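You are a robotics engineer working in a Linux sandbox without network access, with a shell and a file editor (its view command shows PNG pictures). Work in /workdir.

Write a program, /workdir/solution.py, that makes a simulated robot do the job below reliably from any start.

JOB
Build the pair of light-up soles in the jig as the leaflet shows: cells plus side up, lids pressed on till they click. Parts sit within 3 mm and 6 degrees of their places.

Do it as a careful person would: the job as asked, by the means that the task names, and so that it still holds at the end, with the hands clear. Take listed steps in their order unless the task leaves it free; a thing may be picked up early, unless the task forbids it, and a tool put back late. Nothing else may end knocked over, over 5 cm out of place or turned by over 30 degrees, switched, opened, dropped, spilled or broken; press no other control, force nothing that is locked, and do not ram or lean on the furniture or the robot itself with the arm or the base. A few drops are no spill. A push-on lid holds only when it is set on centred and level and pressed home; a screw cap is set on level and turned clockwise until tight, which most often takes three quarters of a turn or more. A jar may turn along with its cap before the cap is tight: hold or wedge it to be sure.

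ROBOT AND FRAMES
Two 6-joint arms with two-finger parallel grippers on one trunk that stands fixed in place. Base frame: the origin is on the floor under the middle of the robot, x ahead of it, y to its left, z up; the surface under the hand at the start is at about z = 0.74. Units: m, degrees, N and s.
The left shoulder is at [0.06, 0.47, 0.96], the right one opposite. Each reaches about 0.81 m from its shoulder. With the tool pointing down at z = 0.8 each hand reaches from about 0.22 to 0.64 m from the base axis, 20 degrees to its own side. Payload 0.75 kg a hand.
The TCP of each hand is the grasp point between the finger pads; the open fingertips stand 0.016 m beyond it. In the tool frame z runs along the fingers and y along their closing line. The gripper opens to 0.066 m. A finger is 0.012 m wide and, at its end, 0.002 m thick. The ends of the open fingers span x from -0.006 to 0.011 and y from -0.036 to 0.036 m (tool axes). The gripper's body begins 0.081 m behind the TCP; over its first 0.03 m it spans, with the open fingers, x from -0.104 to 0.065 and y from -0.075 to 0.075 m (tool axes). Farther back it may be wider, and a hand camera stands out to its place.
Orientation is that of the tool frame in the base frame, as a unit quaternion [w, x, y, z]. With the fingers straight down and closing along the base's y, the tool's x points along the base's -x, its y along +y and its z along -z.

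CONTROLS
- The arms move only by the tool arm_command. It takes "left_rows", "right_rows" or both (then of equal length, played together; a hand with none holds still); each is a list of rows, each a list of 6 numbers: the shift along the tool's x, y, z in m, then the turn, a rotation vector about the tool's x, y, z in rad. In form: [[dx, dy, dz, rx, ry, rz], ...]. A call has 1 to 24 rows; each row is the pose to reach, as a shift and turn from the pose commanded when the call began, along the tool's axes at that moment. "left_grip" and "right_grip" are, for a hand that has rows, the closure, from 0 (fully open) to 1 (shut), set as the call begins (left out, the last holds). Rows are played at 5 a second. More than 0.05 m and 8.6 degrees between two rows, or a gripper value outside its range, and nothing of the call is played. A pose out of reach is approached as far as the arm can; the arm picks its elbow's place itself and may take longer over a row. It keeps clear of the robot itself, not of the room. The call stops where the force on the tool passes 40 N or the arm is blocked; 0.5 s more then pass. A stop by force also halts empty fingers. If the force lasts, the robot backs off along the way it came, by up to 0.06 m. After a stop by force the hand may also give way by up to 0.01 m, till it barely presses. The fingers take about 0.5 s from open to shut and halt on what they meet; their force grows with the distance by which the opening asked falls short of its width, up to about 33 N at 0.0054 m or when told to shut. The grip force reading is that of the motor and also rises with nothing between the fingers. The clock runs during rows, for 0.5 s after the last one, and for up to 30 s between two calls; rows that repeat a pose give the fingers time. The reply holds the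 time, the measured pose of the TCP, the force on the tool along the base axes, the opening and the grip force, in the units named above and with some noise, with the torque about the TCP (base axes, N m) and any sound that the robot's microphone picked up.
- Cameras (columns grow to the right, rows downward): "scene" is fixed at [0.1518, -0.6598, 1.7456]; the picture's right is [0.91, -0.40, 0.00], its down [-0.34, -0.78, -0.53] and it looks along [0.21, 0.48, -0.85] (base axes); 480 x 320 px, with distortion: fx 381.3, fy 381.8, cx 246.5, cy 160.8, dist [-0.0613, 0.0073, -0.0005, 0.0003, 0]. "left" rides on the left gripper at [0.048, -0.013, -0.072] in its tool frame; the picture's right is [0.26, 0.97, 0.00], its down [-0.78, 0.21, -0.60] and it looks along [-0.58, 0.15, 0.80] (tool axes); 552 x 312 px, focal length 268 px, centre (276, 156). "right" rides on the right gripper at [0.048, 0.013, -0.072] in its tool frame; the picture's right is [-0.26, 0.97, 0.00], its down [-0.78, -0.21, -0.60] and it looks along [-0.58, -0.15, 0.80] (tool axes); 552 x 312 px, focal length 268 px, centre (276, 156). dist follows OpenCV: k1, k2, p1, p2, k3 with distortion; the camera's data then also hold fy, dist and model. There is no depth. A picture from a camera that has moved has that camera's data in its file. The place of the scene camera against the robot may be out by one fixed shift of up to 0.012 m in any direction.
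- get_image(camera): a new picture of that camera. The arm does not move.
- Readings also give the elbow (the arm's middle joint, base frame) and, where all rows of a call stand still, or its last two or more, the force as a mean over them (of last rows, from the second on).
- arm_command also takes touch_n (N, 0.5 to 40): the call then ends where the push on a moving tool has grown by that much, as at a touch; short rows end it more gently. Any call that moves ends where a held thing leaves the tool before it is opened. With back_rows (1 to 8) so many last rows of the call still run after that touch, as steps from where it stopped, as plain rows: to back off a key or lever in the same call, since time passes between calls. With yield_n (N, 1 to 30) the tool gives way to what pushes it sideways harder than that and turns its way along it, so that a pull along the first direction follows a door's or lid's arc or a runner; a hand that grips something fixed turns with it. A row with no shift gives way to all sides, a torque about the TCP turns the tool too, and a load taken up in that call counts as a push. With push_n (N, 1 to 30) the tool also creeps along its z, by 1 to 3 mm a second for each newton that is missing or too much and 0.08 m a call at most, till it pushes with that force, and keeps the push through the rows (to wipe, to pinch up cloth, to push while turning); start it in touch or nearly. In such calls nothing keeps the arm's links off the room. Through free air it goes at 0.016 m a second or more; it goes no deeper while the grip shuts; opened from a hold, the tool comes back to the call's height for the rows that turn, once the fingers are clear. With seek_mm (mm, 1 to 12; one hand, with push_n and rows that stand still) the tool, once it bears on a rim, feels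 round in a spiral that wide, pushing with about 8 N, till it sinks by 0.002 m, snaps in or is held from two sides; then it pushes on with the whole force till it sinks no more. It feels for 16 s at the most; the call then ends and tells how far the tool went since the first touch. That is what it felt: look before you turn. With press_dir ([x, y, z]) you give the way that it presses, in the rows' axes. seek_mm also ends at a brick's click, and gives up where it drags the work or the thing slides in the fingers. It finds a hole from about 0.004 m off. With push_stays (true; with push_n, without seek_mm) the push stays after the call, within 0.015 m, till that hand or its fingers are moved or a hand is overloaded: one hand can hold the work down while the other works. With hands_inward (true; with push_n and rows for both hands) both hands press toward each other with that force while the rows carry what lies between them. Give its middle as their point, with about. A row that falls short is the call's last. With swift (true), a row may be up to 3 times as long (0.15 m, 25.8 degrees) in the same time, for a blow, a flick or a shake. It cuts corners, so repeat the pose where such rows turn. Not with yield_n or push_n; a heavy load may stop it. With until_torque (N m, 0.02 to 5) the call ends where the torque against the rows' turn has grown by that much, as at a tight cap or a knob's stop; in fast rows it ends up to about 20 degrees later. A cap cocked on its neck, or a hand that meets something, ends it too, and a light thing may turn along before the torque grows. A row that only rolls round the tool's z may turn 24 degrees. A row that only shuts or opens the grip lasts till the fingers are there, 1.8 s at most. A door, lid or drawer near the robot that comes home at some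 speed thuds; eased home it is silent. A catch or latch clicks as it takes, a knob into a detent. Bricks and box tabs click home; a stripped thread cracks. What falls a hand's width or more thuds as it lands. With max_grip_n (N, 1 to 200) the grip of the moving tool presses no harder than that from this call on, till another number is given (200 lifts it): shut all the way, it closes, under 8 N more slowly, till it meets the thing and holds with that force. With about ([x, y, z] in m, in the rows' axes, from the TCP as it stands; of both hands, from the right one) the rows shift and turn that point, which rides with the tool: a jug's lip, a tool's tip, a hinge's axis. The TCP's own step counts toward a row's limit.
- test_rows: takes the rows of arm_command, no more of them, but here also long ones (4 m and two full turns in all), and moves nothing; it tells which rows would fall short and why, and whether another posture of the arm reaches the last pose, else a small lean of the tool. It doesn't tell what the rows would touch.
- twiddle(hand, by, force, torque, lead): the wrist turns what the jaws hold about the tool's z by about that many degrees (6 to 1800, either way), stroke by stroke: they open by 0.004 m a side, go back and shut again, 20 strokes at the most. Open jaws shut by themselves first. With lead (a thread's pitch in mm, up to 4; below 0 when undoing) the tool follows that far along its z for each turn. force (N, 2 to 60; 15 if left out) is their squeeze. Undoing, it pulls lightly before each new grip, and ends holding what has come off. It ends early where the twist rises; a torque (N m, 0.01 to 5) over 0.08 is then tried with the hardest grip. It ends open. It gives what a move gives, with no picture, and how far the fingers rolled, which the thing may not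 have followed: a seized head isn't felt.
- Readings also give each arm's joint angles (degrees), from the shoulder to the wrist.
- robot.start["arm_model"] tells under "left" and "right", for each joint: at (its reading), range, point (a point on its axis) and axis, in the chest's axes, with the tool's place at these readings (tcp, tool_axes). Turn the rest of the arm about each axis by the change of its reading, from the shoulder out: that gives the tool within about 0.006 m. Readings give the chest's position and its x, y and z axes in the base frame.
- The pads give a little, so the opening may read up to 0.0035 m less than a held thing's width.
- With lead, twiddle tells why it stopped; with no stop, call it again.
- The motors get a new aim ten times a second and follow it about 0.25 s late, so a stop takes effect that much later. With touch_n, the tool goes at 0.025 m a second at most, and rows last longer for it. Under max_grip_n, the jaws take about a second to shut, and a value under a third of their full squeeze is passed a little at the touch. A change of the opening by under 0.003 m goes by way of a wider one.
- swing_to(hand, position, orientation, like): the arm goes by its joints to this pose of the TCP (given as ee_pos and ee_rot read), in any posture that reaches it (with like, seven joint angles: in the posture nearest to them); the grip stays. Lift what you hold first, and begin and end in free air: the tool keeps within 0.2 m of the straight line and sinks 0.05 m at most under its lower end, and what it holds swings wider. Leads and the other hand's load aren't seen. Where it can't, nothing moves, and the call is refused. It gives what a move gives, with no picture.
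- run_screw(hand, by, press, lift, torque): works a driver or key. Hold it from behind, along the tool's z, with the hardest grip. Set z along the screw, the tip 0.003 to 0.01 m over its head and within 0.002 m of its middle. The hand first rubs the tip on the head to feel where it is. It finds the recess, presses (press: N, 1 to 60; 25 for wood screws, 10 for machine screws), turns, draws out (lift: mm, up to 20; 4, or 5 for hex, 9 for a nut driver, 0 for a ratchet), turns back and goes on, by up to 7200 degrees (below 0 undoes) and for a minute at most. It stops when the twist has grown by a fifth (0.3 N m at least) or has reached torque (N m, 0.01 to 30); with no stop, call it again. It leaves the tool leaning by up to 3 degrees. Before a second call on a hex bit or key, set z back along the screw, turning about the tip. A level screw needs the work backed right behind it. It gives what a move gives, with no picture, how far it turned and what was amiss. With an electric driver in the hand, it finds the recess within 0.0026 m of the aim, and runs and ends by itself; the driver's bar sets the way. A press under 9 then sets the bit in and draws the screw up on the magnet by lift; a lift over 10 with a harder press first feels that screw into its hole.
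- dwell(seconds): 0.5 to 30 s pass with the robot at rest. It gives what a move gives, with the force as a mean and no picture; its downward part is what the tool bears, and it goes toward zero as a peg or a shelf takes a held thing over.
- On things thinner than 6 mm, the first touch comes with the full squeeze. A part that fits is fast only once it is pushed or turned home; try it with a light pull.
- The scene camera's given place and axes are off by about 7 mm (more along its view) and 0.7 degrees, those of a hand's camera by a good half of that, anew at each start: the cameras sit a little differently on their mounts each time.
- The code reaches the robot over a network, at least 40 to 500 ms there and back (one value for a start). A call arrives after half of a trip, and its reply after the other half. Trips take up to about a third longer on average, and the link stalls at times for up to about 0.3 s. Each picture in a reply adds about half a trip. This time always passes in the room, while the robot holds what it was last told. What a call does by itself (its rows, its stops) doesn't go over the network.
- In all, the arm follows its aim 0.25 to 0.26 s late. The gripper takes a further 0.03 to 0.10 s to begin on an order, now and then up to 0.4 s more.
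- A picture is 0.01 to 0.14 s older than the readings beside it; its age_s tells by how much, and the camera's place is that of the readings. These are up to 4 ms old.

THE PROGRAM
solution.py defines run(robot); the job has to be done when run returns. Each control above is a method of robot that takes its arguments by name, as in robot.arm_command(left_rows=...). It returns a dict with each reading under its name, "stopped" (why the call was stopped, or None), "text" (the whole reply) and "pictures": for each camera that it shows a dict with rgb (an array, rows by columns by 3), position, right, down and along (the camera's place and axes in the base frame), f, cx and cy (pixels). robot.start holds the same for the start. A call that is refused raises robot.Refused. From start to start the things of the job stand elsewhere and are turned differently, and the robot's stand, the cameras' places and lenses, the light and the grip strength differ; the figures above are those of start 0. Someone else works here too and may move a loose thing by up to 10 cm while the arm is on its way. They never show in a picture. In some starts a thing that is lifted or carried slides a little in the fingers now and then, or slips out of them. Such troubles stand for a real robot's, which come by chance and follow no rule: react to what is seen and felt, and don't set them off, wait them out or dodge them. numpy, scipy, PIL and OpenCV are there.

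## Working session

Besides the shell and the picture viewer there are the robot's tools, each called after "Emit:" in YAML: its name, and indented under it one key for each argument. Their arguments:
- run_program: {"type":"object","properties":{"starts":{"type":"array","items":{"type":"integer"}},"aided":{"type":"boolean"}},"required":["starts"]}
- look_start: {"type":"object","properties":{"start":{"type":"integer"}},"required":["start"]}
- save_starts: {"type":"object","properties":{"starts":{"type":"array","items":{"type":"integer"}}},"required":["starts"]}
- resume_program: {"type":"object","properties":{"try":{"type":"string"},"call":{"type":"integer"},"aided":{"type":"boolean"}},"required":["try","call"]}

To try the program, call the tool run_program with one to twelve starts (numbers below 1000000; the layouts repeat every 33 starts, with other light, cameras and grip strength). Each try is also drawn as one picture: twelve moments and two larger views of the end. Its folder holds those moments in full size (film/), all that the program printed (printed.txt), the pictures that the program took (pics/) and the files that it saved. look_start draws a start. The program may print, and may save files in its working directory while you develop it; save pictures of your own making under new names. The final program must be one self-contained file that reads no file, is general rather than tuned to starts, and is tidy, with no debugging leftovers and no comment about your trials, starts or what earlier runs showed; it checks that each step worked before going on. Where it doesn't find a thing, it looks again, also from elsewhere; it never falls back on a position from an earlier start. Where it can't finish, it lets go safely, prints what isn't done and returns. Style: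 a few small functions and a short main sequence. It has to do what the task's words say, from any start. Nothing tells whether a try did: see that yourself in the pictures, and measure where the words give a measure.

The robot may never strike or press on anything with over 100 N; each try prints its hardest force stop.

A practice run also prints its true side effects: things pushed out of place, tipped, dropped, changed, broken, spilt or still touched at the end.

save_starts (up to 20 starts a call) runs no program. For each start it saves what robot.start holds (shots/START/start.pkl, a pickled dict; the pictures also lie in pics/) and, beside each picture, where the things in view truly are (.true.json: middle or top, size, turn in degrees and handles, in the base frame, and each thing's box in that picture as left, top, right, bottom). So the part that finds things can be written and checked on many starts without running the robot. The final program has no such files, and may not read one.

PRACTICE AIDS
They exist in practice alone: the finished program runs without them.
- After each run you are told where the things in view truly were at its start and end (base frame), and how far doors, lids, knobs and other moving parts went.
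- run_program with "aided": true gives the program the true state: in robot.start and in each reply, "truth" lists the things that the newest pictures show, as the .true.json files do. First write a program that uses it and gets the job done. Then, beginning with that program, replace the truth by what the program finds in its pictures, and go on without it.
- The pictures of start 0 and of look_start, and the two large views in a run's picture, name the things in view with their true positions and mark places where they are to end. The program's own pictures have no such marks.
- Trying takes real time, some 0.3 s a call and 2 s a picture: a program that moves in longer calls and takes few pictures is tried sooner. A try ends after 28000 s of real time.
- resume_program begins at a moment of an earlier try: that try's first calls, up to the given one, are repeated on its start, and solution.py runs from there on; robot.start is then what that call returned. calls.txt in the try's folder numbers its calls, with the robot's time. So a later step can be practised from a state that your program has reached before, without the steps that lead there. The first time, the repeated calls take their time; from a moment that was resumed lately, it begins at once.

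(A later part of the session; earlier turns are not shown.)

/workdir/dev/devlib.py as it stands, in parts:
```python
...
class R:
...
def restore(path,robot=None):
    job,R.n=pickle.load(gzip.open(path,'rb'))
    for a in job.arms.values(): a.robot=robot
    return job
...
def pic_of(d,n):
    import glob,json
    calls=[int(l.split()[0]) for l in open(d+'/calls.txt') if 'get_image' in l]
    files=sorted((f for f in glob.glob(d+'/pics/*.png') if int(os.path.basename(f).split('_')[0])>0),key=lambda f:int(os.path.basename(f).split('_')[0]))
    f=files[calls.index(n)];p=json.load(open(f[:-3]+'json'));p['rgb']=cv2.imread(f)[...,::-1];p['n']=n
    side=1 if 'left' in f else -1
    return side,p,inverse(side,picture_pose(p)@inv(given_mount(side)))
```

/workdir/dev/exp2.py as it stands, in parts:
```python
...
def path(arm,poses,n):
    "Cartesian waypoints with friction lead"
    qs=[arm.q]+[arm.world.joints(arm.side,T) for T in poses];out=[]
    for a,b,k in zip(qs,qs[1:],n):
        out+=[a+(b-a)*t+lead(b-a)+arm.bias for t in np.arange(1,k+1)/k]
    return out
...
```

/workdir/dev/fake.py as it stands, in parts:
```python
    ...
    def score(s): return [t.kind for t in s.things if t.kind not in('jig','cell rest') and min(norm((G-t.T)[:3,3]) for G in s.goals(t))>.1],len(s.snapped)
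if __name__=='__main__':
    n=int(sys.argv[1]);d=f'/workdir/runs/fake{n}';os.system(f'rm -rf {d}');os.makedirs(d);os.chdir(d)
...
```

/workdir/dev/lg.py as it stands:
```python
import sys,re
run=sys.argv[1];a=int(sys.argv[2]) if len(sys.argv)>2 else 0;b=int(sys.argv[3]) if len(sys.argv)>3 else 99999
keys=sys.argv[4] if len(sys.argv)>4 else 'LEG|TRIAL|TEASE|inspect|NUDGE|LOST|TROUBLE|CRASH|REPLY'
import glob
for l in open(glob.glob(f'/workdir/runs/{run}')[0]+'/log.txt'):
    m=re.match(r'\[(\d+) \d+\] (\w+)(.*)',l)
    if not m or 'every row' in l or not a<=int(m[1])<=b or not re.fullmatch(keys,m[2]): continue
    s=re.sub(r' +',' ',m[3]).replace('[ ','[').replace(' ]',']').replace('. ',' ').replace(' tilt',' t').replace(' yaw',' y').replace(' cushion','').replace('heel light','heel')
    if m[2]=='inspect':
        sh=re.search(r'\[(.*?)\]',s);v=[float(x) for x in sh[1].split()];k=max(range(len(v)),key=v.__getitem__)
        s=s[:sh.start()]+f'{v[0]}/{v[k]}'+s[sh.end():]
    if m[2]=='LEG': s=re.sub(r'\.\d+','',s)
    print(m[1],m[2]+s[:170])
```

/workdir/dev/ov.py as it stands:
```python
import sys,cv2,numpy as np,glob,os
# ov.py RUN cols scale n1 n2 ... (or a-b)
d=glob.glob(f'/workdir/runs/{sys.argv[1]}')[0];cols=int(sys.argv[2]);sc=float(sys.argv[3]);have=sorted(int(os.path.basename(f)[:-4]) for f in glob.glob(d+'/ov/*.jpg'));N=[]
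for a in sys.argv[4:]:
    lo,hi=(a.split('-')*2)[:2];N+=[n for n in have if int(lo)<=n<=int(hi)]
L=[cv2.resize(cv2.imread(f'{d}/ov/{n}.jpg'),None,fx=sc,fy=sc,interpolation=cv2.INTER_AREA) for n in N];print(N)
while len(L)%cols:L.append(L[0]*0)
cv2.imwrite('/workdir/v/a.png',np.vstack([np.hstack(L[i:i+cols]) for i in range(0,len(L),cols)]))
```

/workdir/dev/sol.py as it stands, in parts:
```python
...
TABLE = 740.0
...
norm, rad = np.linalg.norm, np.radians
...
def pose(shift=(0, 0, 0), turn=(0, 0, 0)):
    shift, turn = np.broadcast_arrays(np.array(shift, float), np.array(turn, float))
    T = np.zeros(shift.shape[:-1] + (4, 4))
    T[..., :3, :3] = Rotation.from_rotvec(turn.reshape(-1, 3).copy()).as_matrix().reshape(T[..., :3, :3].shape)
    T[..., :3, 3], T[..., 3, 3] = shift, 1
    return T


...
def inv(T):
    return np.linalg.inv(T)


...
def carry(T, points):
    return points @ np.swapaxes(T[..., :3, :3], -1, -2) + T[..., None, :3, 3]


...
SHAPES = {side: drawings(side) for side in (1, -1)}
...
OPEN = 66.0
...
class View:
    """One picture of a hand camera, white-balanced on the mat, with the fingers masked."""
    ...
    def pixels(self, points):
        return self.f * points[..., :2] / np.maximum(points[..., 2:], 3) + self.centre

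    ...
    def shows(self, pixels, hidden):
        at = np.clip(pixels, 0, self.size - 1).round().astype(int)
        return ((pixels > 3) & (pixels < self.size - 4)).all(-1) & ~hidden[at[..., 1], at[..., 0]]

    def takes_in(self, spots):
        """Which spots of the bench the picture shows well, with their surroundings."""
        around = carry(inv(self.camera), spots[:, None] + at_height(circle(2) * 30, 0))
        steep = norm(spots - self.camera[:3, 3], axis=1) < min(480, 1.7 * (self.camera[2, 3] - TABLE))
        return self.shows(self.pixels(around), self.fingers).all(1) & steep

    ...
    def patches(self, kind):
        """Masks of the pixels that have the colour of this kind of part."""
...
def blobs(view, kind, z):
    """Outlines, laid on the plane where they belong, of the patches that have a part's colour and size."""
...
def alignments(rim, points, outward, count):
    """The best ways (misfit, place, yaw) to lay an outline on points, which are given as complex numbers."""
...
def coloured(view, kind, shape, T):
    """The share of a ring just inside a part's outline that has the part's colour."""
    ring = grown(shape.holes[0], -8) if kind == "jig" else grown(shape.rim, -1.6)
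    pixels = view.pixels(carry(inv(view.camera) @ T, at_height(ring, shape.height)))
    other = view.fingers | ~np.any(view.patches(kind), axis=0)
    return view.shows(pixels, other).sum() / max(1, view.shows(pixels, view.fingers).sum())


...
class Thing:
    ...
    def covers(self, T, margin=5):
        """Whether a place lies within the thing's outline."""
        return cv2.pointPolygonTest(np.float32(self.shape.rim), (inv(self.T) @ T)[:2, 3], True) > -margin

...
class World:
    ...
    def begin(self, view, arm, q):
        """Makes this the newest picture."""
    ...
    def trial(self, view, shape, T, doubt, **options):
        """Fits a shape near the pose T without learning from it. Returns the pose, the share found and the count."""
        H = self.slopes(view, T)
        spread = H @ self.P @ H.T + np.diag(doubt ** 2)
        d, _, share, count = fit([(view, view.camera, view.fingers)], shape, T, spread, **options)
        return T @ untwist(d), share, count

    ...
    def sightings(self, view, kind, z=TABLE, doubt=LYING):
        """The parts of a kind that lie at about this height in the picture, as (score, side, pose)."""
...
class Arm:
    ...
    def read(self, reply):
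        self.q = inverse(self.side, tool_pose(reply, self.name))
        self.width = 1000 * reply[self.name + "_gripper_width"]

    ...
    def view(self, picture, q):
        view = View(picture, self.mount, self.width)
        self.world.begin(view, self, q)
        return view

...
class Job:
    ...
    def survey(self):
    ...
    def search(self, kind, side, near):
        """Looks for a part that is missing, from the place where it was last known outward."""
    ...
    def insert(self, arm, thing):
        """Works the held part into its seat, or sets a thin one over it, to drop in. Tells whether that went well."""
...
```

```bash
cd /workdir && cat dev/devlib.py; ls runs/024_start39 | head -30; ls runs/024_start39/pics | head
```

```text
"""Development wrapper: logging, overlays, checkpoints."""
import sys,pickle,time,os,gzip
sys.path.insert(0,'/workdir/dev')
import sol
from sol import *
np.set_printoptions(precision=1,suppress=True,linewidth=200)
cv2.setNumThreads(1)
LOG=None
def log(*a,show=False):
    global LOG
    if LOG is None: LOG=open('log.txt','a')
    s=' '.join(f'{x:.2f}' if isinstance(x,float) else str(x) for x in a)
    LOG.write(f'[{R.n} {R.t:.0f}] '+s+'\n');LOG.flush()
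    if show: print(s)
class R:
    n=0;t=0;truth={};pic=0;last=None
    def __init__(s,robot): s.r=robot;s.start=robot.start;s.Refused=robot.Refused;s.note(robot.start)
    def note(s,o):
        R.t=o.get('time',R.t) or R.t
        if o.get('truth'): R.truth=o['truth']
    def __getattr__(s,k):
        def f(**a):
            o=getattr(s.r,k)(**a);R.n+=1;s.note(o)
            if k=='get_image' and 'heard' in o['text']: log('REPLY pic',o['text'][-60:])
            if k!='get_image':
                odd=[l for l in o['text'].split('\n') if l and not l.startswith(('time','left_','right_','chest')) and 'joints allow' not in l and 'every row is' not in l and not l.startswith('stop')]
                if o['stopped'] or odd: log('REPLY',o['stopped'],odd)
            return o
        return f
def draw(v,shape,M,im,col):
    P=carry(M,shape.points[shape.group!=1][::2]);P=P[P[:,2]>20]
    for p in v.pixels(P)*2+0.5:
        if abs(p).max()<3000: cv2.circle(im,tuple((p*16).astype(int)),11,col,-1,cv2.LINE_AA,4)
def flush():
    if R.last is None: return
    v,w,n,load,hold=R.last;R.last=None
    if getattr(v,'notes',''): log('pic',n,v.notes)
    im=cv2.resize(np.uint8(v.rgb.clip(0,255))[...,::-1],None,fx=2,fy=2,interpolation=cv2.INTER_CUBIC)
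    for t in w.things:
        if t is not v.arm.load: draw(v,t.shape,inv(v.camera)@t.T,im,(0,255,0) if t in getattr(v,'seen',[]) else (255,0,255))
    if v.arm.load: draw(v,v.arm.load.shape,inv(v.arm.mount)@v.arm.hold,im,(0,255,255))
    im=im[::-1,::-1].copy();cv2.putText(im,str(n),(5,25),0,.9,(0,255,255),2)
    os.makedirs('ov',exist_ok=True);cv2.imwrite(f'ov/{n}.jpg',im,[1,88])
def wrap(cls,name,after=None,before=None):
    f=getattr(cls,name)
    def g(s,*a,**k):
        if before: before(s,*a,**k)
        o=f(s,*a,**k)
        if after: after(o,s,*a,**k)
        return o
    setattr(cls,name,g)
def _begin(o,w,v,arm,q): R.last=(v,w,v.n,arm.load,arm.hold)
_pic=Arm.picture
def picture(s):
    flush();p,q=_pic(s);p['n']=R.n;return p,q
Arm.picture=picture
wrap(View,'__init__',lambda o,v,p,*a:setattr(v,'n',p.get('n',0)))
wrap(World,'begin',_begin,lambda *a:flush())
wrap(Arm,'play',before=lambda *a,**k:flush())
def _obs(o,w,v,t,*a,**k):
    if o: v.seen=getattr(v,'seen',[])+[t]
wrap(World,'observe',_obs)
def deg(d): return np.r_[d[:3],np.degrees(d[3:])]
def werr(A,B): return np.r_[A[:3,3]-B[:3,3],np.degrees(twist(A@inv(B))[3:])]
wrap(Arm,'glide',lambda o,a,T,*x,**k:log('glide',T[:3,3],'err',werr(a.T,T)))
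wrap(Arm,'travel',lambda o,a,T,*x,**k:log('travel',a.name,T[:3,3],'err',werr(a.T,T)))
def truth_of(t):
    c=[o for o in R.truth if {'lid':'cell lid','cell':'coin cell'}.get(t.kind,t.kind) in o['name'] and (t.kind not in HANDED or o['name'].startswith('left' if t.side>0 else 'right'))]
    if not c: return None
    at=t.goal if t.seat else t.T
    o=min(c,key=lambda o:norm(np.array(o['centre'][:2])*1000-at[:2,3]));return '<%d %d z%d-%d yaw%d tilt%d>'%(round(o['centre'][0]*1000),round(o['centre'][1]*1000),*np.round(np.array(o['foot_top_z'])*1000-740),o['yaw'],o['tilt'])
def save(job,name):
    r=job.arms[1].robot
    for a in job.arms.values(): a.robot=None
    pickle.dump((job,R.n),gzip.open(f'{name}.pkl.gz','wb',1));log('SAVED',name)
    for a in job.arms.values(): a.robot=r
def restore(path,robot=None):
    job,R.n=pickle.load(gzip.open(path,'rb'))
    for a in job.arms.values(): a.robot=robot
    return job
sol.log=log
sol.deg=deg;sol.truth_of=truth_of;sol.werr=werr
def note(*a): pickle.dump((R.n,)+a,open('notes.pkl','ab'))
sol.note=note
def pic_of(d,n):
    import glob,json
    calls=[int(l.split()[0]) for l in open(d+'/calls.txt') if 'get_image' in l]
    files=sorted((f for f in glob.glob(d+'/pics/*.png') if int(os.path.basename(f).split('_')[0])>0),key=lambda f:int(os.path.basename(f).split('_')[0]))
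    f=files[calls.index(n)];p=json.load(open(f[:-3]+'json'));p['rgb']=cv2.imread(f)[...,::-1];p['n']=n
    side=1 if 'left' in f else -1
    return side,p,inverse(side,picture_pose(p)@inv(given_mount(side)))
ballcushion-1.pkl.gz
ballcushion1.pkl.gz
calls.txt
cell-1.pkl.gz
cell1.pkl.gz
film
film.png
heellight-1.pkl.gz
heellight1.pkl.gz
lid-1.pkl.gz
lid1.pkl.gz
log.txt
midsole-1.pkl.gz
midsole1.pkl.gz
notes.pkl
outsole-1.pkl.gz
outsole1.pkl.gz
ov
pics
printed.txt
shank-1.pkl.gz
shank1.pkl.gz
solution.py
survey.pkl.gz
toecushion-1.pkl.gz
toecushion1.pkl.gz
000_left.json
000_left.png
000_right.json
000_right.png
000_scene.json
000_scene.png
005_left.json
005_left.png
006_left.json
006_left.png
```

```bash
cd /workdir && cat > dev/det.py <<'E'
"""det.py RUN kind x y [upto]: crops of the pictures that show a place, with the mask and what sightings says."""
import sys;sys.path.insert(0,'/workdir/dev')
from devlib import *
def views_of(run,job,upto):
    d='/workdir/runs/'+run
    for n in [int(l.split()[0]) for l in open(d+'/calls.txt') if 'get_image' in l]:
        if n>upto: break
        side,p,q=pic_of(d,n);arm=job.arms[side];v=View(p,arm.mount,OPEN);job.world.begin(v,arm,q);R.last=None;yield v
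if __name__=='__main__':
    run,kind=sys.argv[1:3];at=np.array([float(sys.argv[3]),float(sys.argv[4]),TABLE]);upto=int(sys.argv[5]) if len(sys.argv)>5 else 136
    job=restore(f'/workdir/runs/{run}/survey.pkl.gz');tiles=[]
    for v in views_of(run,job,upto):
        P=carry(inv(v.camera),at[None]);px=v.pixels(P)
        if P[0,2]<30 or not v.shows(px,v.fingers)[0]: continue
        nb=[b for b in blobs(v,kind,TABLE) if abs(b[0].mean()-at[:2]@[1,1j])<40]
        s=[round(float(x[0]),2) for x in job.world.sightings(v,kind) if norm(x[2][:3,3]-at)<40]
        r=int(SHAPES[1][kind].radius*1.8*v.f/P[0,2])+4
        im=np.uint8(v.rgb.clip(0,255))[...,::-1];m=np.uint8(np.dstack([v.patches(kind)[0]&~v.fingers,v.mat,v.fingers]))*200
        t=np.vstack([cv2.resize(cv2.getRectSubPix(np.ascontiguousarray(a),(2*r,2*r),tuple(px[0])),(150,150),interpolation=cv2.INTER_NEAREST) for a in(im,m)])
        cv2.putText(t,f'{v.n} d{P[0,2]:.0f} {"T" if v.takes_in(at[None])[0] else ""}',(2,12),0,.45,(0,255,255),1);cv2.putText(t,f'b{len(nb)} {s}',(2,165),0,.45,(255,255,255),1);tiles.append(t)
    tiles=tiles[:20];tiles+=[0*tiles[0]]*(-len(tiles)%10)
    cv2.imwrite('/workdir/v/a.png',np.vstack([np.hstack(tiles[i:i+10]) for i in range(0,len(tiles),10)]))
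E
python3 dev/det.py 024_start39 shank 422 -338; cp v/a.png v/b.png; python3 dev/lg.py 024_start33 169 470 'width' | grep -v "^[23]" | cut -c1-100;python3 dev/lg.py 024_start33 190 200 'width'; python3 dev/lg.py 024_start43 559 620 'width'
```

```text
198 width 61.20 62.26 <402 -229 z0-14 y101 t0>
418 width 38.40 39.80 <317 163 z0-9 y167 t0>
463 width 14.50 16.01 <196 -286 z0-9 y107 t0>
198 width 61.20 62.26 <402 -229 z0-14 y101 t0>
570 width 38.60 39.80 <376 317 z0-9 y37 t0>
600 width 38.60 39.80 <421 -313 z0-9 y89 t0>
```

View /workdir/v/b.png

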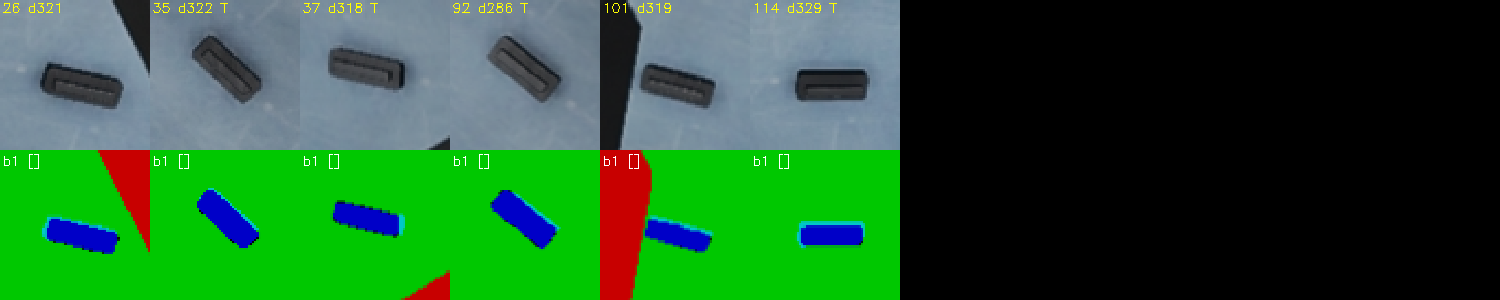

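```bash
cd /workdir && cat > dev/det2.py <<'E'
"""Detection statistics over the survey pictures of runs: for every true loose part in view."""
import sys,glob,re,collections;sys.path.insert(0,'/workdir/dev')
from det import *
def truths(run):
    out={};kind=None
    for l in open(f'/workdir/runs/{run}/log.txt'):
        m=re.search(r'LEG (\w+)(?: cushion| light)? (-?1)',l)
        if m: kind=m.group(1),m.group(2)
        m=re.search(r'width [\d.]+ [\d.]+ <(-?\d+) (-?\d+)',l)
        if m and kind not in out: out[kind]=np.array([float(m.group(1)),float(m.group(2)),TABLE])
    return out
FULL={k.split()[0]:k for k in ORDER}
kinds=sys.argv[2].split(',');verbose=len(sys.argv)>3
tot=collections.defaultdict(list)
for d in sorted(glob.glob('/workdir/runs/'+sys.argv[1])):
    run=os.path.basename(d);job=restore(d+'/survey.pkl.gz');n0=R.n;tr=truths(run);res=collections.defaultdict(list);false=[]
    for v in views_of(run,job,min(n0,80)):
        for k in kinds:
            kind=FULL[k];S=list(job.world.sightings(v,kind));places=[at for (kk,s),at in tr.items() if kk==k]
            for s in S:
                if all(norm(s[2][:3,3]-at)>40 for at in places) and s[0]>=0.7 and not any(t.covers(s[2]) for t in job.world.things if t.kind in('jig','cell rest','heel light','midsole') and t.kind!=kind): false.append((v.n,k,s[2][:2,3].round().tolist(),round(float(s[0]),2)))
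            for (kk,side),at in tr.items():
                if kk!=k or not v.takes_in(at[None])[0]: continue
                s=[x[0] for x in S if norm(x[2][:3,3]-at)<40];res[k,side].append(int(bool(s) and max(s)>=0.7));tot[k].append(res[k,side][-1])
                if verbose and not res[k,side][-1]:
                    for pts,out in blobs(v,kind,TABLE):
                        if abs(pts.mean()-at[:2]@[1,1j])<40:
                            sh=SHAPES[int(side)][kind]
                            for m,p,yaw in alignments(sh.rim,pts,out,1):
                                T,sc,c=job.world.trial(v,sh,pose((p.real,p.imag,TABLE),yaw*Z),LYING,reaches=(8,6,4,2.5,2));print('   ',v.n,k,side,'misfit %.2f score %.2f count %d/%d colour %.2f'%(m,sc,c,len(sh.rim),coloured(v,kind,sh,T)))
    print(run,' '.join(f'{k}{s}:{sum(r)}/{len(r)}' for (k,s),r in res.items()),false or '',flush=True)
print({k:f'{sum(r)}/{len(r)}' for k,r in tot.items()})
E
python3 dev/det2.py '024_start[34][39]' shank v
```

```text
    29 shank 1 misfit 0.38 score 0.95 count 73/73 colour 0.44
024_start33 shank1:2/3 shank-1:0/2 
    35 shank -1 misfit 0.39 score 0.94 count 72/73 colour 0.60
    37 shank -1 misfit 0.50 score 0.88 count 73/73 colour 0.26
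024_start39 shank1:4/4 shank-1:0/2 
    14 shank 1 misfit 0.40 score 0.96 count 73/73 colour 0.66
    27 shank -1 misfit 0.42 score 0.95 count 73/73 colour 0.48
    36 shank -1 misfit 0.42 score 0.97 count 73/73 colour 0.70
    64 shank -1 misfit 0.37 score 0.95 count 73/73 colour 0.62
    76 shank -1 misfit 0.46 score 0.94 count 73/73 colour 0.45
024_start43 shank1:1/2 shank-1:0/4 
{'shank': '7/17'}
```

```bash
cd /workdir && time python3 dev/det2.py '024_start*' outsole,midsole,ball,toe,shank,heel,lid v 2>&1 | cut -c1-260 | grep -v "shank.*misfit"
```

```text
    6 ball 1 misfit 0.41 score 0.85 count 104/104 colour 0.50
    27 outsole -1 misfit 0.09 score 0.60 count 290/145 colour 0.97
    29 outsole -1 misfit 0.14 score 0.69 count 267/145 colour 1.00
    32 outsole -1 misfit 0.21 score 0.65 count 232/145 colour 1.00
    36 outsole -1 misfit 0.28 score 0.68 count 301/145 colour 1.00
    65 outsole -1 misfit 0.14 score 0.57 count 214/145 colour 1.00
024_start33 outsole1:4/5 ball1:2/3 shank1:2/3 lid1:1/1 midsole-1:2/3 heel1:2/2 midsole1:1/3 shank-1:0/2 outsole-1:0/5 ball-1:0/2 toe1:3/4 lid-1:4/4 heel-1:2/2 toe-1:1/1 
    27 outsole -1 misfit 0.24 score 0.63 count 244/145 colour 1.00
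024_start34 ball1:2/2 shank1:2/3 heel1:3/3 lid1:2/2 outsole-1:3/4 midsole1:5/6 toe1:3/3 toe-1:3/3 heel-1:1/1 outsole1:2/2 midsole-1:1/1 ball-1:1/1 [(32, 'lid', [611.0, -212.0], 0.98), (40, 'lid', [612.0, -213.0], 0.99), (42, 'lid', [612.0, -212.0], 0.99), (47,
    63 ball 1 misfit 0.34 score 0.92 count 104/104 colour 0.56
024_start35 shank1:1/3 heel1:3/3 outsole1:4/4 midsole-1:5/6 toe-1:3/3 ball1:4/5 shank-1:1/1 toe1:3/3 outsole-1:1/1 midsole1:1/1 lid-1:2/2 
024_start38 ball1:2/2 heel1:2/2 lid1:4/4 shank1:1/1 midsole1:6/6 ball-1:9/9 toe1:2/2 toe-1:1/1 midsole-1:4/4 outsole1:2/4 outsole-1:3/3 heel-1:5/5 shank-1:6/8 lid-1:4/4 
024_start39 midsole-1:3/3 ball1:4/4 shank1:4/4 heel1:3/3 outsole1:3/3 lid1:3/3 ball-1:3/4 toe1:3/3 heel-1:6/6 toe-1:1/1 midsole1:5/6 lid-1:1/1 outsole-1:5/5 shank-1:0/2 
    15 ball 1 misfit 0.51 score 0.72 count 104/104 colour 0.42
024_start40 midsole-1:2/2 ball1:1/2 heel1:2/2 toe1:2/2 shank1:4/5 ball-1:3/3 shank-1:1/2 toe-1:2/2 lid1:2/2 outsole1:1/1 midsole1:0/3 heel-1:2/2 lid-1:1/1 outsole-1:2/2 [(27, 'midsole', [517.0, -217.0], 0.96), (34, 'midsole', [516.0, -217.0], 0.97), (40, 'mids
024_start41 midsole-1:2/2 outsole1:6/6 ball1:2/2 ball-1:4/4 toe1:5/5 lid-1:6/6 toe-1:2/2 shank1:1/2 lid1:3/3 heel-1:4/4 shank-1:2/3 midsole1:1/1 outsole-1:2/2 heel1:1/1 
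024_start43 ball1:7/7 toe-1:5/5 lid-1:4/4 outsole1:6/6 shank1:1/2 heel1:2/2 midsole-1:1/5 lid1:3/3 toe1:0/2 shank-1:0/4 ball-1:5/5 heel-1:5/5 midsole1:2/3 outsole-1:2/2 [(27, 'toe', [404.0, -429.0], 1.95), (29, 'toe', [404.0, -429.0], 1.93), (36, 'toe', [404.0
024_start46 ball1:3/3 midsole-1:2/3 heel1:3/3 ball-1:5/5 outsole1:3/3 toe-1:1/1 shank1:1/1 lid1:1/1 midsole1:2/2 toe1:2/2 heel-1:2/2 outsole-1:3/3 shank-1:1/1 lid-1:3/3 
    8 outsole -1 misfit 0.27 score 0.69 count 307/145 colour 0.98
    15 heel 1 misfit 0.45 score 0.56 count 173/88 colour 0.64
024_start47 heel1:2/3 outsole1:5/6 toe-1:1/1 shank1:1/1 outsole-1:3/4 ball1:1/1 midsole-1:0/3 lid1:1/1 lid-1:4/4 shank-1:1/2 heel-1:2/2 midsole1:3/3 ball-1:2/2 toe1:2/2 [(19, 'midsole', [685.0, 401.0], 0.97), (20, 'midsole', [685.0, 401.0], 0.98)]
    13 outsole -1 misfit 0.20 score 0.68 count 266/145 colour 1.00
024_start55 ball1:4/5 outsole-1:6/7 midsole1:2/4 toe1:3/3 midsole-1:1/2 toe-1:2/2 lid1:3/3 outsole1:3/3 shank1:1/2 shank-1:2/2 lid-1:3/3 heel-1:1/1 ball-1:1/1 [(17, 'heel', [672.0, 550.0], 0.87), (19, 'heel', [671.0, 551.0], 0.83), (71, 'heel', [673.0, 551.0],
024_start57 midsole-1:2/2 shank1:2/3 outsole1:3/3 lid1:2/2 midsole1:3/5 ball-1:6/6 ball1:3/3 toe-1:3/3 heel1:3/3 shank-1:1/2 heel-1:4/4 lid-1:2/2 toe1:2/2 outsole-1:2/2 
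{'outsole': '74/86', 'ball': '74/81', 'shank': '36/59', 'lid': '59/59', 'midsole': '56/79', 'heel': '60/61', 'toe': '55/58'}
real	2m47.827s
user	2m22.566s
sys	0m3.265s
```

```bash
cd /workdir && python3 dev/det.py 024_start33 outsole 402 -229 100; cp v/a.png v/b.png; python3 dev/lg.py 024_start43 225 330 'LEG|width' | cut -c1-90;python3 dev/ov.py 024_start33 2 1 191 193
```

```text
225 LEG midsole 1 1 True 55 12 [538 77 751] cost 0
253 width 0.00 55.58 <478 34 z22-40 y-60 t0>
266 LEG midsole 1 -1 False 54 24 [340 160 740.] cost 3
277 width 53.60 54.47 <479 33 z22-41 y-59 t1>
289 LEG midsole 1 1 True 54 -0 [539 77 751] cost 1
304 width 53.50 54.47 <335 159 z0-19 y-1 t1>
325 LEG midsole -1 1 False 55 6 [340 160 740.] cost 3
[193]
```

View /workdir/v/b.png

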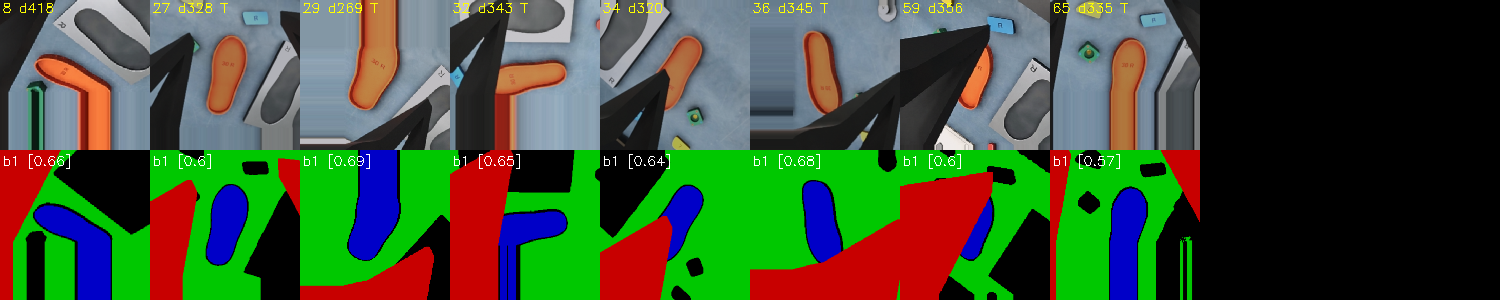

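```bash
cd /workdir && python3 dev/lg.py 024_start43 225 256 'LEG|miss|glide|width|REPLY|RESYNC' | cut -c1-120;  python3 dev/lg.py 024_start46 690 1072 'LEG|LOST|TRIAL|width|PLUS|TURN|REPLY|inspect|SAVED' | cut -c1-130 | head -70
```

```text
225 LEG midsole 1 1 True 55 12 [538 77 751] cost 0
233 glide [456 20.4 817.2] err [1 -2.5 6.6 -0.6 -0.4 0.3]
235 glide [456 20.4 789.2] err [0.2 0.3 -1.7 0.2 -0.1 -0.]
235 miss [0.1 -0.2 1.7] -1.70
238 glide [455.9 20.2 790.3] err [-0.7 0.1 -4.6 0.2 0.3 0.1]
238 miss [-1.6 -0.5 3.3] -3.59
241 glide [456.5 20.3 792.4] err [0.6 0.4 0.7 0.1 -0.2 -0.1]
241 miss [1.8 0.4 -3.6] 3.87
244 glide [455.8 20.2 790.6] err [1.7 -0.3 3.2 -0 -0.1 0.2]
244 miss [1.9 1.4 -4.3] 4.56
247 glide [455 20.5 788.9] err [3.6 -1.3 10.1 -0.3 -0.5 0.]
247 miss [3.5 2.6 -9.1] 9.69
250 glide [453.4 21.3 788.6] err [3.5 -0.4 8.1 -0.5 -0.6 0.2]
250 miss [2.5 0.3 -7.] 7.36
253 width 0.00 55.58 <478 34 z22-40 y-60 t0>
691 TRIAL heel OK proud 8.7 depth 18.1 lift 8.6 [0.1 -0.5 8.4 -0.4 0.4 0.2] <426 -76 z20-37 y90 t1> 
701 inspect heel 8.5/8.5 [0.2 -0.8 0.5 -2 -1.1 0.5] proud 1.41 <426 -77 z12-29 y90 t0>
701 SAVED heellight-1
705 PLUS 1.484467 <659 343 z16-19 y-82 t0>
705 LEG cell 1 1 True 19 6 [427 37 760] cost 1
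725 width 18.70 19.78 <657 341 z16-19 y-81 t0>
736 TRIAL cell OK proud 12.7 depth 7.5 lift 12.4 [0.8 0.3 12.7 0 -0.3 -0.1] <427 28 z35-39 y-69 t1> unlevelled
746 inspect cell 9.7/9.7 [-0.4 0.6 -0.4 -1 -1.2 0.] proud -0.22 <425 29 z21-24 y-70 t0>
748 PLUS 0.9803896 <425 29 z21-24 y-70 t0>
748 SAVED cell1
753 PLUS 1.848423 <625 -449 z16-19 y-100 t0>
753 LEG cell -1 -1 True 19 6 [429 -68 760] cost 1
768 width 18.50 19.78 <625 -449 z16-20 y-100 t1>
771 REPLY stopped in row 12 (right hand): the held thing left the tool; the commanded pose is now the measured one ['heard: thud']
771 LOST cell <425 29 z21-24 y-70 t0>
785 inspect cell 7.6/7.6 [1.3 0.3 -1.3 -0.6 -0.3 0.] proud None <589 -303 z0-3 y-44 t180>
788 PLUS -0.0009279251 <589 -303 z0-3 y-44 t180>
792 PLUS 0.0039377213 <589 -303 z0-3 y-44 t180>
796 PLUS 0.0018048286 <589 -303 z0-3 y-44 t180>
796 TURN -1 -42.00 [320 -390 748.4]
810 width 18.80 19.78 <593 -302 z0-3 y-39 t180>
811 REPLY stopped in row 1 (right hand): the held thing left the tool; the commanded pose is now the measured one []
811 LOST cell <592 -303 z0-3 y-39 t180>
827 inspect cell 7.0/7.0 [1.2 0.1 -0.7 1.7 -0.7 0.] proud None <591 -305 z0-3 y-41 t180>
830 PLUS -0.010157108 <591 -305 z0-3 y-41 t180>
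835 PLUS -0.038139343 <591 -305 z0-3 y-41 t180>
839 PLUS -0.019141197 <591 -305 z0-3 y-41 t180>
839 TURN -1 -42.00 [340 -415 748.4]
850 width 18.70 19.78 <594 -304 z2-5 y-42 t179>
858 LOST cell <328 -419 z0-3 y-45 t180>
871 inspect cell 8.0/8.0 [0.7 -0.3 -0.6 0.1 -3.4 -0.] proud None <328 -419 z0-3 y-45 t180>
874 PLUS 0.00024461746 <328 -419 z0-3 y-45 t180>
878 PLUS 0.00014448166 <328 -419 z0-3 y-45 t180>
882 PLUS -0.010756493 <328 -419 z0-3 y-45 t180>
882 TURN -1 -42.00 [400 -415 748.4]
892 width 12.60 19.78 <325 -441 z0-3 y29 t180>
893 LOST cell <325 -441 z0-3 y29 t180>
905 inspect cell 7.7/7.7 [1.1 -0.1 -0.2 1.8 -1.1 0.] proud None <325 -441 z0-3 y29 t180>
908 PLUS 0.0012779236 <325 -441 z0-3 y29 t180>
912 PLUS 0.006623268 <325 -441 z0-3 y29 t180>
916 PLUS -0.006246567 <325 -441 z0-3 y29 t180>
916 TURN -1 -42.00 [400 -440 748.4]
926 width 18.10 19.78 <325 -439 z-1-7 y27 t169>
927 REPLY stopped in row 4 (right hand): the held thing left the tool; the commanded pose is now the measured one []
927 LOST cell <305 -419 z0-3 y58 t180>
942 inspect cell 8.4/8.4 [1.5 1.3 -0.2 2 -1 0.] proud None <305 -419 z0-3 y58 t180>
945 PLUS -0.0032958984 <305 -419 z0-3 y58 t180>
949 PLUS -0.03598261 <305 -419 z0-3 y58 t180>
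953 PLUS -0.0023741722 <305 -419 z0-3 y58 t180>
953 TURN -1 -42.00 [300 -265 748.4]
962 width 18.80 19.78 <309 -419 z0-4 y58 t179>
970 LOST cell <292 -269 z0-3 y73 t180>
981 inspect cell 7.5/7.6 [1.3 0.5 0.2 6.8 -6.5 -0.1] proud None <292 -269 z0-3 y73 t180>
981 LEG cell -1 -1 False 19 12 [340 -140 740.] cost 3
991 width 18.90 19.78 <295 -271 z0-3 y71 t180>
1002 PLUS -0.0013771057 <336 -149 z0-3 y71 t180>
1006 PLUS 0.002313137 <336 -149 z0-3 y71 t180>
1010 PLUS 0.0024123192 <336 -149 z0-3 y71 t180>
1010 TURN -1 -42.00 [320 -415 748.4]
1019 width 18.80 19.78 <337 -151 z0-4 y70 t179>
1027 LOST cell <332 -417 z0-3 y125 t0>
1038 inspect cell 9.6/9.6 [-0 -0.2 0.3 0.4 -0.9 -0.] proud None <332 -417 z0-3 y125 t0>
1041 PLUS 0.9073949 <332 -417 z0-3 y125 t0>
1041 LEG cell -1 -1 True 19 6 [429 -68 760] cost 1
1050 width 18.80 19.78 <334 -419 z0-4 y130 t2>
1059 TRIAL cell OK proud 8.7 depth 7.5 lift 6.7 [0.9 0.6 7.3 -6.5 4.5 0.3] <426 -77 z29-33 y-19 t2> unlevelled
1070 inspect cell 9.8/9.8 [-0.2 -0.1 -0.2 0.4 -0 0.] proud -0.19 <426 -77 z21-24 y-17 t0>
1072 PLUS 1.3971553 <426 -77 z21-24 y-17 t0>
1072 SAVED cell-1
1072 LEG lid 1 1 True 25 24 [427 36 765] cost 1
```

```bash
cd /workdir && for f in runs/02[0-4]_start*/log.txt; do if grep -q TURN $f; then echo $f; python3 dev/lg.py $(basename $(dirname $f)) 0 3000 'TURN|width|LOST|REPLY stopped|miss' | awk '/TURN/{p=1} p{printf "%s | ", $0} /LOST/{if(p)print ""; p=0}' | sed -E 's/REPLY stopped in (row [0-9]+)[^|]*left the tool[^|]*/DROP \1 /; s/[0-9]+ miss \[/m[/g' | cut -c1-260; fi; done
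```

```text
runs/022_start1/log.txt
678 TURN -1 -42.00 [260 -415 748.4] | m[-1.5 2.8 -0.5] 1.43 | 688 LOST cell <588 -272 z-1-10 y-165 t164> | 
runs/022_start11/log.txt
496 TURN 1 36.00 [260 135 748.4] | m[-2.2 2.3 -0.3] -0.99 | 507 width 18.60 19.78 <640 412 z16-20 y-73 t1> | 515 LOST cell <266 144 z0-3 y-35 t180> | 
654 TURN 1 -42.00 [380 360 748.4] | m[-2.3 2 -1.3] 2.51 | m[-2.3 -1.4 -1.5] 2.63 | m[-2.3 1.5 -1.7] 2.80 | m[-2 -1.8 -1.7] 2.59 | m[-1.7 2.5 -2.] 2.67 | m[-1.1 1.1 -2.4] 2.47 | 679 width 23.30 19.78 <266 144 z0-3 y-35 t180> | 681 LOST cell <238 96 z0-3 y-36 t1
708 TURN 1 36.00 [480 335 748.4] | m[1.2 -2.3 -3.5] 3.57 | m[1.7 -1.1 -3.4] 3.72 | m[2.3 -0.5 -3.] 3.79 | m[2.8 0.1 -2.7] 3.81 | m[3 -0.2 -2.6] 3.91 | m[2.2 0.6 -3.] 3.67 | 733 width 0.00 19.78 <506 -331 z16-19 y-63 t0> | 734 LOST cell <506 -331 z16-19 y-63 t0
762 TURN 1 36.00 [460 335 748.4] | m[2.7 -1.1 -2.5] 3.56 | m[3.3 0.3 -2.2] 3.71 | m[2.4 0.6 -2.7] 3.60 | m[1.7 -1.2 -3.5] 3.83 | m[1.9 -0.6 -3.7] 4.12 | m[2 -0.2 -3.2] 3.72 | 788 width 0.00 19.78 <506 -331 z16-19 y-63 t0> | 789 LOST cell <506 -331 z16-19 y-63 
814 TURN -1 36.00 [520 -415 748.4] | m[1 2.8 -3.4] 3.36 | m[1.9 0 -2.8] 3.37 | m[2.6 -0.4 -2.3] 3.41 | m[2.6 -1.2 -2.8] 3.79 | m[2.4 0.1 -3.] 3.84 | m[2.3 1.7 -3.2] 3.92 | 840 width 0.00 19.78 <238 96 z0-3 y-36 t180> | 841 LOST cell <238 96 z0-3 y-36 t180> | 
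866 TURN -1 -42.00 [360 -415 748.4] | m[-1.2 -1.3 -2.] 2.27 | m[-2.2 -1.3 -1.3] 2.44 | m[-1.2 -0.1 -1.4] 1.84 | m[-1 -1.4 -1.8] 2.01 | 886 width 18.80 19.78 <240 99 z0-6 y-43 t174> | 892 LOST cell <506 -331 z16-19 y-63 t0> | 
964 TURN -1 -42.00 [320 -390 748.4] | m[-2.8 -2.3 0.4] 1.62 | m[-3 -1.1 0.7] 1.56 | m[-1.4 -0.1 -0.5] 1.37 | 979 width 18.70 19.78 <360 -422 z0-5 y-176 t175> | 980 LOST cell <361 -419 z0-3 y-175 t180> | 
1007 TURN -1 -42.00 [400 -440 748.4] | m[-0.9 3.3 -2.1] 2.26 | m[-3.5 2.6 -0.2] 2.53 | m[-1.2 0.2 -2.] 2.33 | m[-1.5 0.9 -1.7] 2.34 | m[-0.5 1.3 -2.9] 2.50 | m[-2.3 1.2 -1.4] 2.63 | 1033 width 0.00 19.78 <361 -419 z0-3 y-175 t180> | 1034 LOST cell <361 -419 z0
1057 TURN -1 -42.00 [400 -315 748.4] | m[-0.1 -0.5 -2.6] 2.03 | m[-0.4 -2.1 -2.2] 1.92 | m[-2 -0.6 -0.7] 1.85 | m[-0.7 -1 -1.8] 1.79 | 1075 width 0.20 19.78 <355 -411 z0-3 y-169 t180> | 1076 LOST cell <355 -411 z0-3 y-169 t180> | 
1108 TURN -1 -42.00 [280 -415 748.4] | m[-2 4.2 -1.4] 2.44 | m[-2.3 1.9 -0.8] 2.14 | m[-2.9 -0.6 -0.4] 2.21 | m[-1.8 0.4 -1.] 2.00 | 1126 width 19.00 19.78 <359 -409 z0-4 y-169 t179> | 1134 LOST cell <287 -427 z0-3 y-140 t0> | 
1149 TURN -1 -42.00 [300 -415 748.4] | m[-0.8 -2.8 -1.5] 1.63 | m[-1 -1.8 -1.3] 1.66 | m[-1.2 -1.7 -0.8] 1.41 | 1164 width 0.10 19.78 <287 -395 z0-3 y-148 t0> | 1165 LOST cell <287 -395 z0-3 y-148 t0> | 
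runs/024_start46/log.txt
796 TURN -1 -42.00 [320 -390 748.4] | m[-4.7 2 -0.8] 3.75 | m[-2.6 -0.2 -1.] 2.55 | 810 width 18.80 19.78 <593 -302 z0-3 y-39 t180> | 811 LOST cell <592 -303 z0-3 y-39 t180> | 
839 TURN -1 -42.00 [340 -415 748.4] | m[-1 -1.4 -1.3] 1.68 | 850 width 18.70 19.78 <594 -304 z2-5 y-42 t179> | 858 LOST cell <328 -419 z0-3 y-45 t180> | 
882 TURN -1 -42.00 [400 -415 748.4] | m[-0.8 3.2 -2.1] 2.08 | 892 width 12.60 19.78 <325 -441 z0-3 y29 t180> | 893 LOST cell <325 -441 z0-3 y29 t180> | 
916 TURN -1 -42.00 [400 -440 748.4] | m[-1.3 -1 -1.8] 2.15 | 926 width 18.10 19.78 <325 -439 z-1-7 y27 t169> | 927 LOST cell <305 -419 z0-3 y58 t180> | 
953 TURN -1 -42.00 [300 -265 748.4] | m[-2.4 3.5 -0.6] 2.09 | 962 width 18.80 19.78 <309 -419 z0-4 y58 t179> | 970 LOST cell <292 -269 z0-3 y73 t180> | 
1010 TURN -1 -42.00 [320 -415 748.4] | m[-2.7 -0.8 0.4] 1.56 | 1019 width 18.80 19.78 <337 -151 z0-4 y70 t179> | 1027 LOST cell <332 -417 z0-3 y125 t0> | 
```

```bash
cd /workdir && cat > dev/dr.py <<'E'
import glob,re,sys,collections
out=collections.defaultdict(list);n=0
for f in sorted(glob.glob('/workdir/runs/0*_start*/log.txt')):
    r=int(f.split('/')[-2][:3])
    if r<int(sys.argv[1]): continue
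    L=open(f).read().split('\n');n+=sum('SAVED' in l for l in L)/17
    for i,l in enumerate(L):
        if 'left the tool' in l:
            k=[m for x in L[i:i+12] if (m:=re.search(r'LOST (\w+).*z(-?\d+)-(\d+) yaw-?\d+ tilt(\d+)',x))]
            if k: out[k[0].group(1)].append('z%s/t%s'%(k[0].group(2),k[0].group(4))+('!' if 'thud' in l else ''))
print('runs',round(n))
for k,v in out.items(): print(k,len(v),' '.join(v))
E
python3 dev/dr.py 17
```

```text
runs 54
midsole 6 z10/t10 z0/t0 z-2/t8 z0/t0 z0/t0 z0/t0
cell 6 z16/t0 z0/t180 z16/t0 z21/t0! z0/t180 z0/t180
lid 1 z25/t0
outsole 1 z0/t0
ball 1 z4/t102
```

```bash
cd /workdir && for r in 021 022 023 024; do for d in runs/${r}_start*; do python3 dev/lg.py $(basename $d) 0 3000 'LEG|TURN|LOST|width|REPLY|follow|BARRED|inspect' | awk -v d=$(basename $d) '/LOST/{ if(!t) printf "%s %s <= %s\n", d, substr($0,1,60), substr(prev,1,48) } /TURN/{t=1} /LEG/{t=0} {prev=$0}' ; done; done | sed 's/_start/_/; s/LOST //' | grep -v BARRED | cut -c1-125 | awk '{print}' | grep -E "follow|REPLY|width|inspect" | head -70
```

```text
022_1 647 cell <588 -272 z-1-10 y-165 t164> <= 642 follow 5 [61 74.7 70.6] [0.6 0.5 -0 -1.8 0.9
022_11 1200 cell <287 -395 z0-3 y-148 t0> <= 1200 REPLY stopped in row 1 (right hand): the fo
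022_11 1243 cell <287 -395 z0-3 y-148 t0> <= 1242 width 0.60 19.78 <287 -395 z0-3 y-148 t0>
022_11 1285 cell <287 -395 z0-3 y-148 t0> <= 1284 width 0.00 19.78 <287 -395 z0-3 y-148 t0>
022_12 545 cell <712 398 z16-19 y-110 t0> <= 544 width 0.00 19.78 <712 398 z16-19 y-110 t0>
022_16 629 cell <527 381 z16-19 y-100 t0> <= 628 width 18.80 19.78 <527 382 z16-19 y-100 t0>
022_18 332 ball <617 -47 z0-9 y-140 t0> <= 331 width 24.90 26.92 <617 -47 z0-10 y-140 t2>
022_3 517 shank <576 -323 z0-9 y-153 t0> <= 516 width 14.70 16.01 <576 -323 z0-9 y-153 t1>
022_4 460 ball <631 -182 z0-9 y15 t0> <= 459 width 0.00 26.36 <631 -182 z0-9 y15 t0>
023_20 443 shank <571 483 z0-9 y44 t0> <= 442 width 39.10 39.80 <571 483 z0-9 y44 t0>
023_20 481 shank <573 480 z0-9 y43 t0> <= 480 width 38.80 39.80 <573 480 z0-9 y43 t0>
023_21 440 shank <265 -241 z0-9 y64 t0> <= 439 width 14.60 16.01 <265 -241 z0-9 y64 t0>
023_25 514 cell <633 459 z16-19 y-75 t0> <= 514 REPLY stopped in row 4 (left hand): the held
023_26 645 lid <375 28 z25-35 y25 t0> <= 645 REPLY stopped in row 14 (right hand): the he
023_29 392 toe <259 -29 z0-9 y-165 t0> <= 391 width 0.00 49.00 <259 -29 z0-9 y-165 t0>
024_34 62 outsole <401 321 z0-14 y-91 t0> <= 62 REPLY stopped in row 6 (left hand): the held 
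024_34 581 cell <377 175 z21-24 y3 t0> <= 581 inspect cell 5.2/5.9 [-2.2 0.5 3.5 8 -2.4 -0
024_40 172 midsole <331 40 z-2-29 y-2 t8> <= 172 REPLY stopped in row 8 (left hand): the held
024_41 187 midsole <479 427 z0-18 y-174 t0> <= 187 REPLY stopped in row 6 (left hand): the held
024_43 254 midsole <478 34 z22-40 y-60 t0> <= 253 width 0.00 55.58 <478 34 z22-40 y-60 t0>
024_46 150 midsole <440 -376 z0-18 y-73 t0> <= 150 REPLY stopped in row 8 (right hand): the hel
024_46 326 ball <437 -36 z4-68 y-118 t102> <= 326 REPLY stopped in row 8 (right hand): the hel
024_46 771 cell <425 29 z21-24 y-70 t0> <= 771 REPLY stopped in row 12 (right hand): the he
024_55 216 midsole <382 327 z0-18 y86 t0> <= 216 REPLY stopped in row 6 (left hand): the held
024_55 309 ball <699 129 z0-9 y21 t0> <= 308 width 0.00 53.04 <699 129 z0-9 y21 t0>
```

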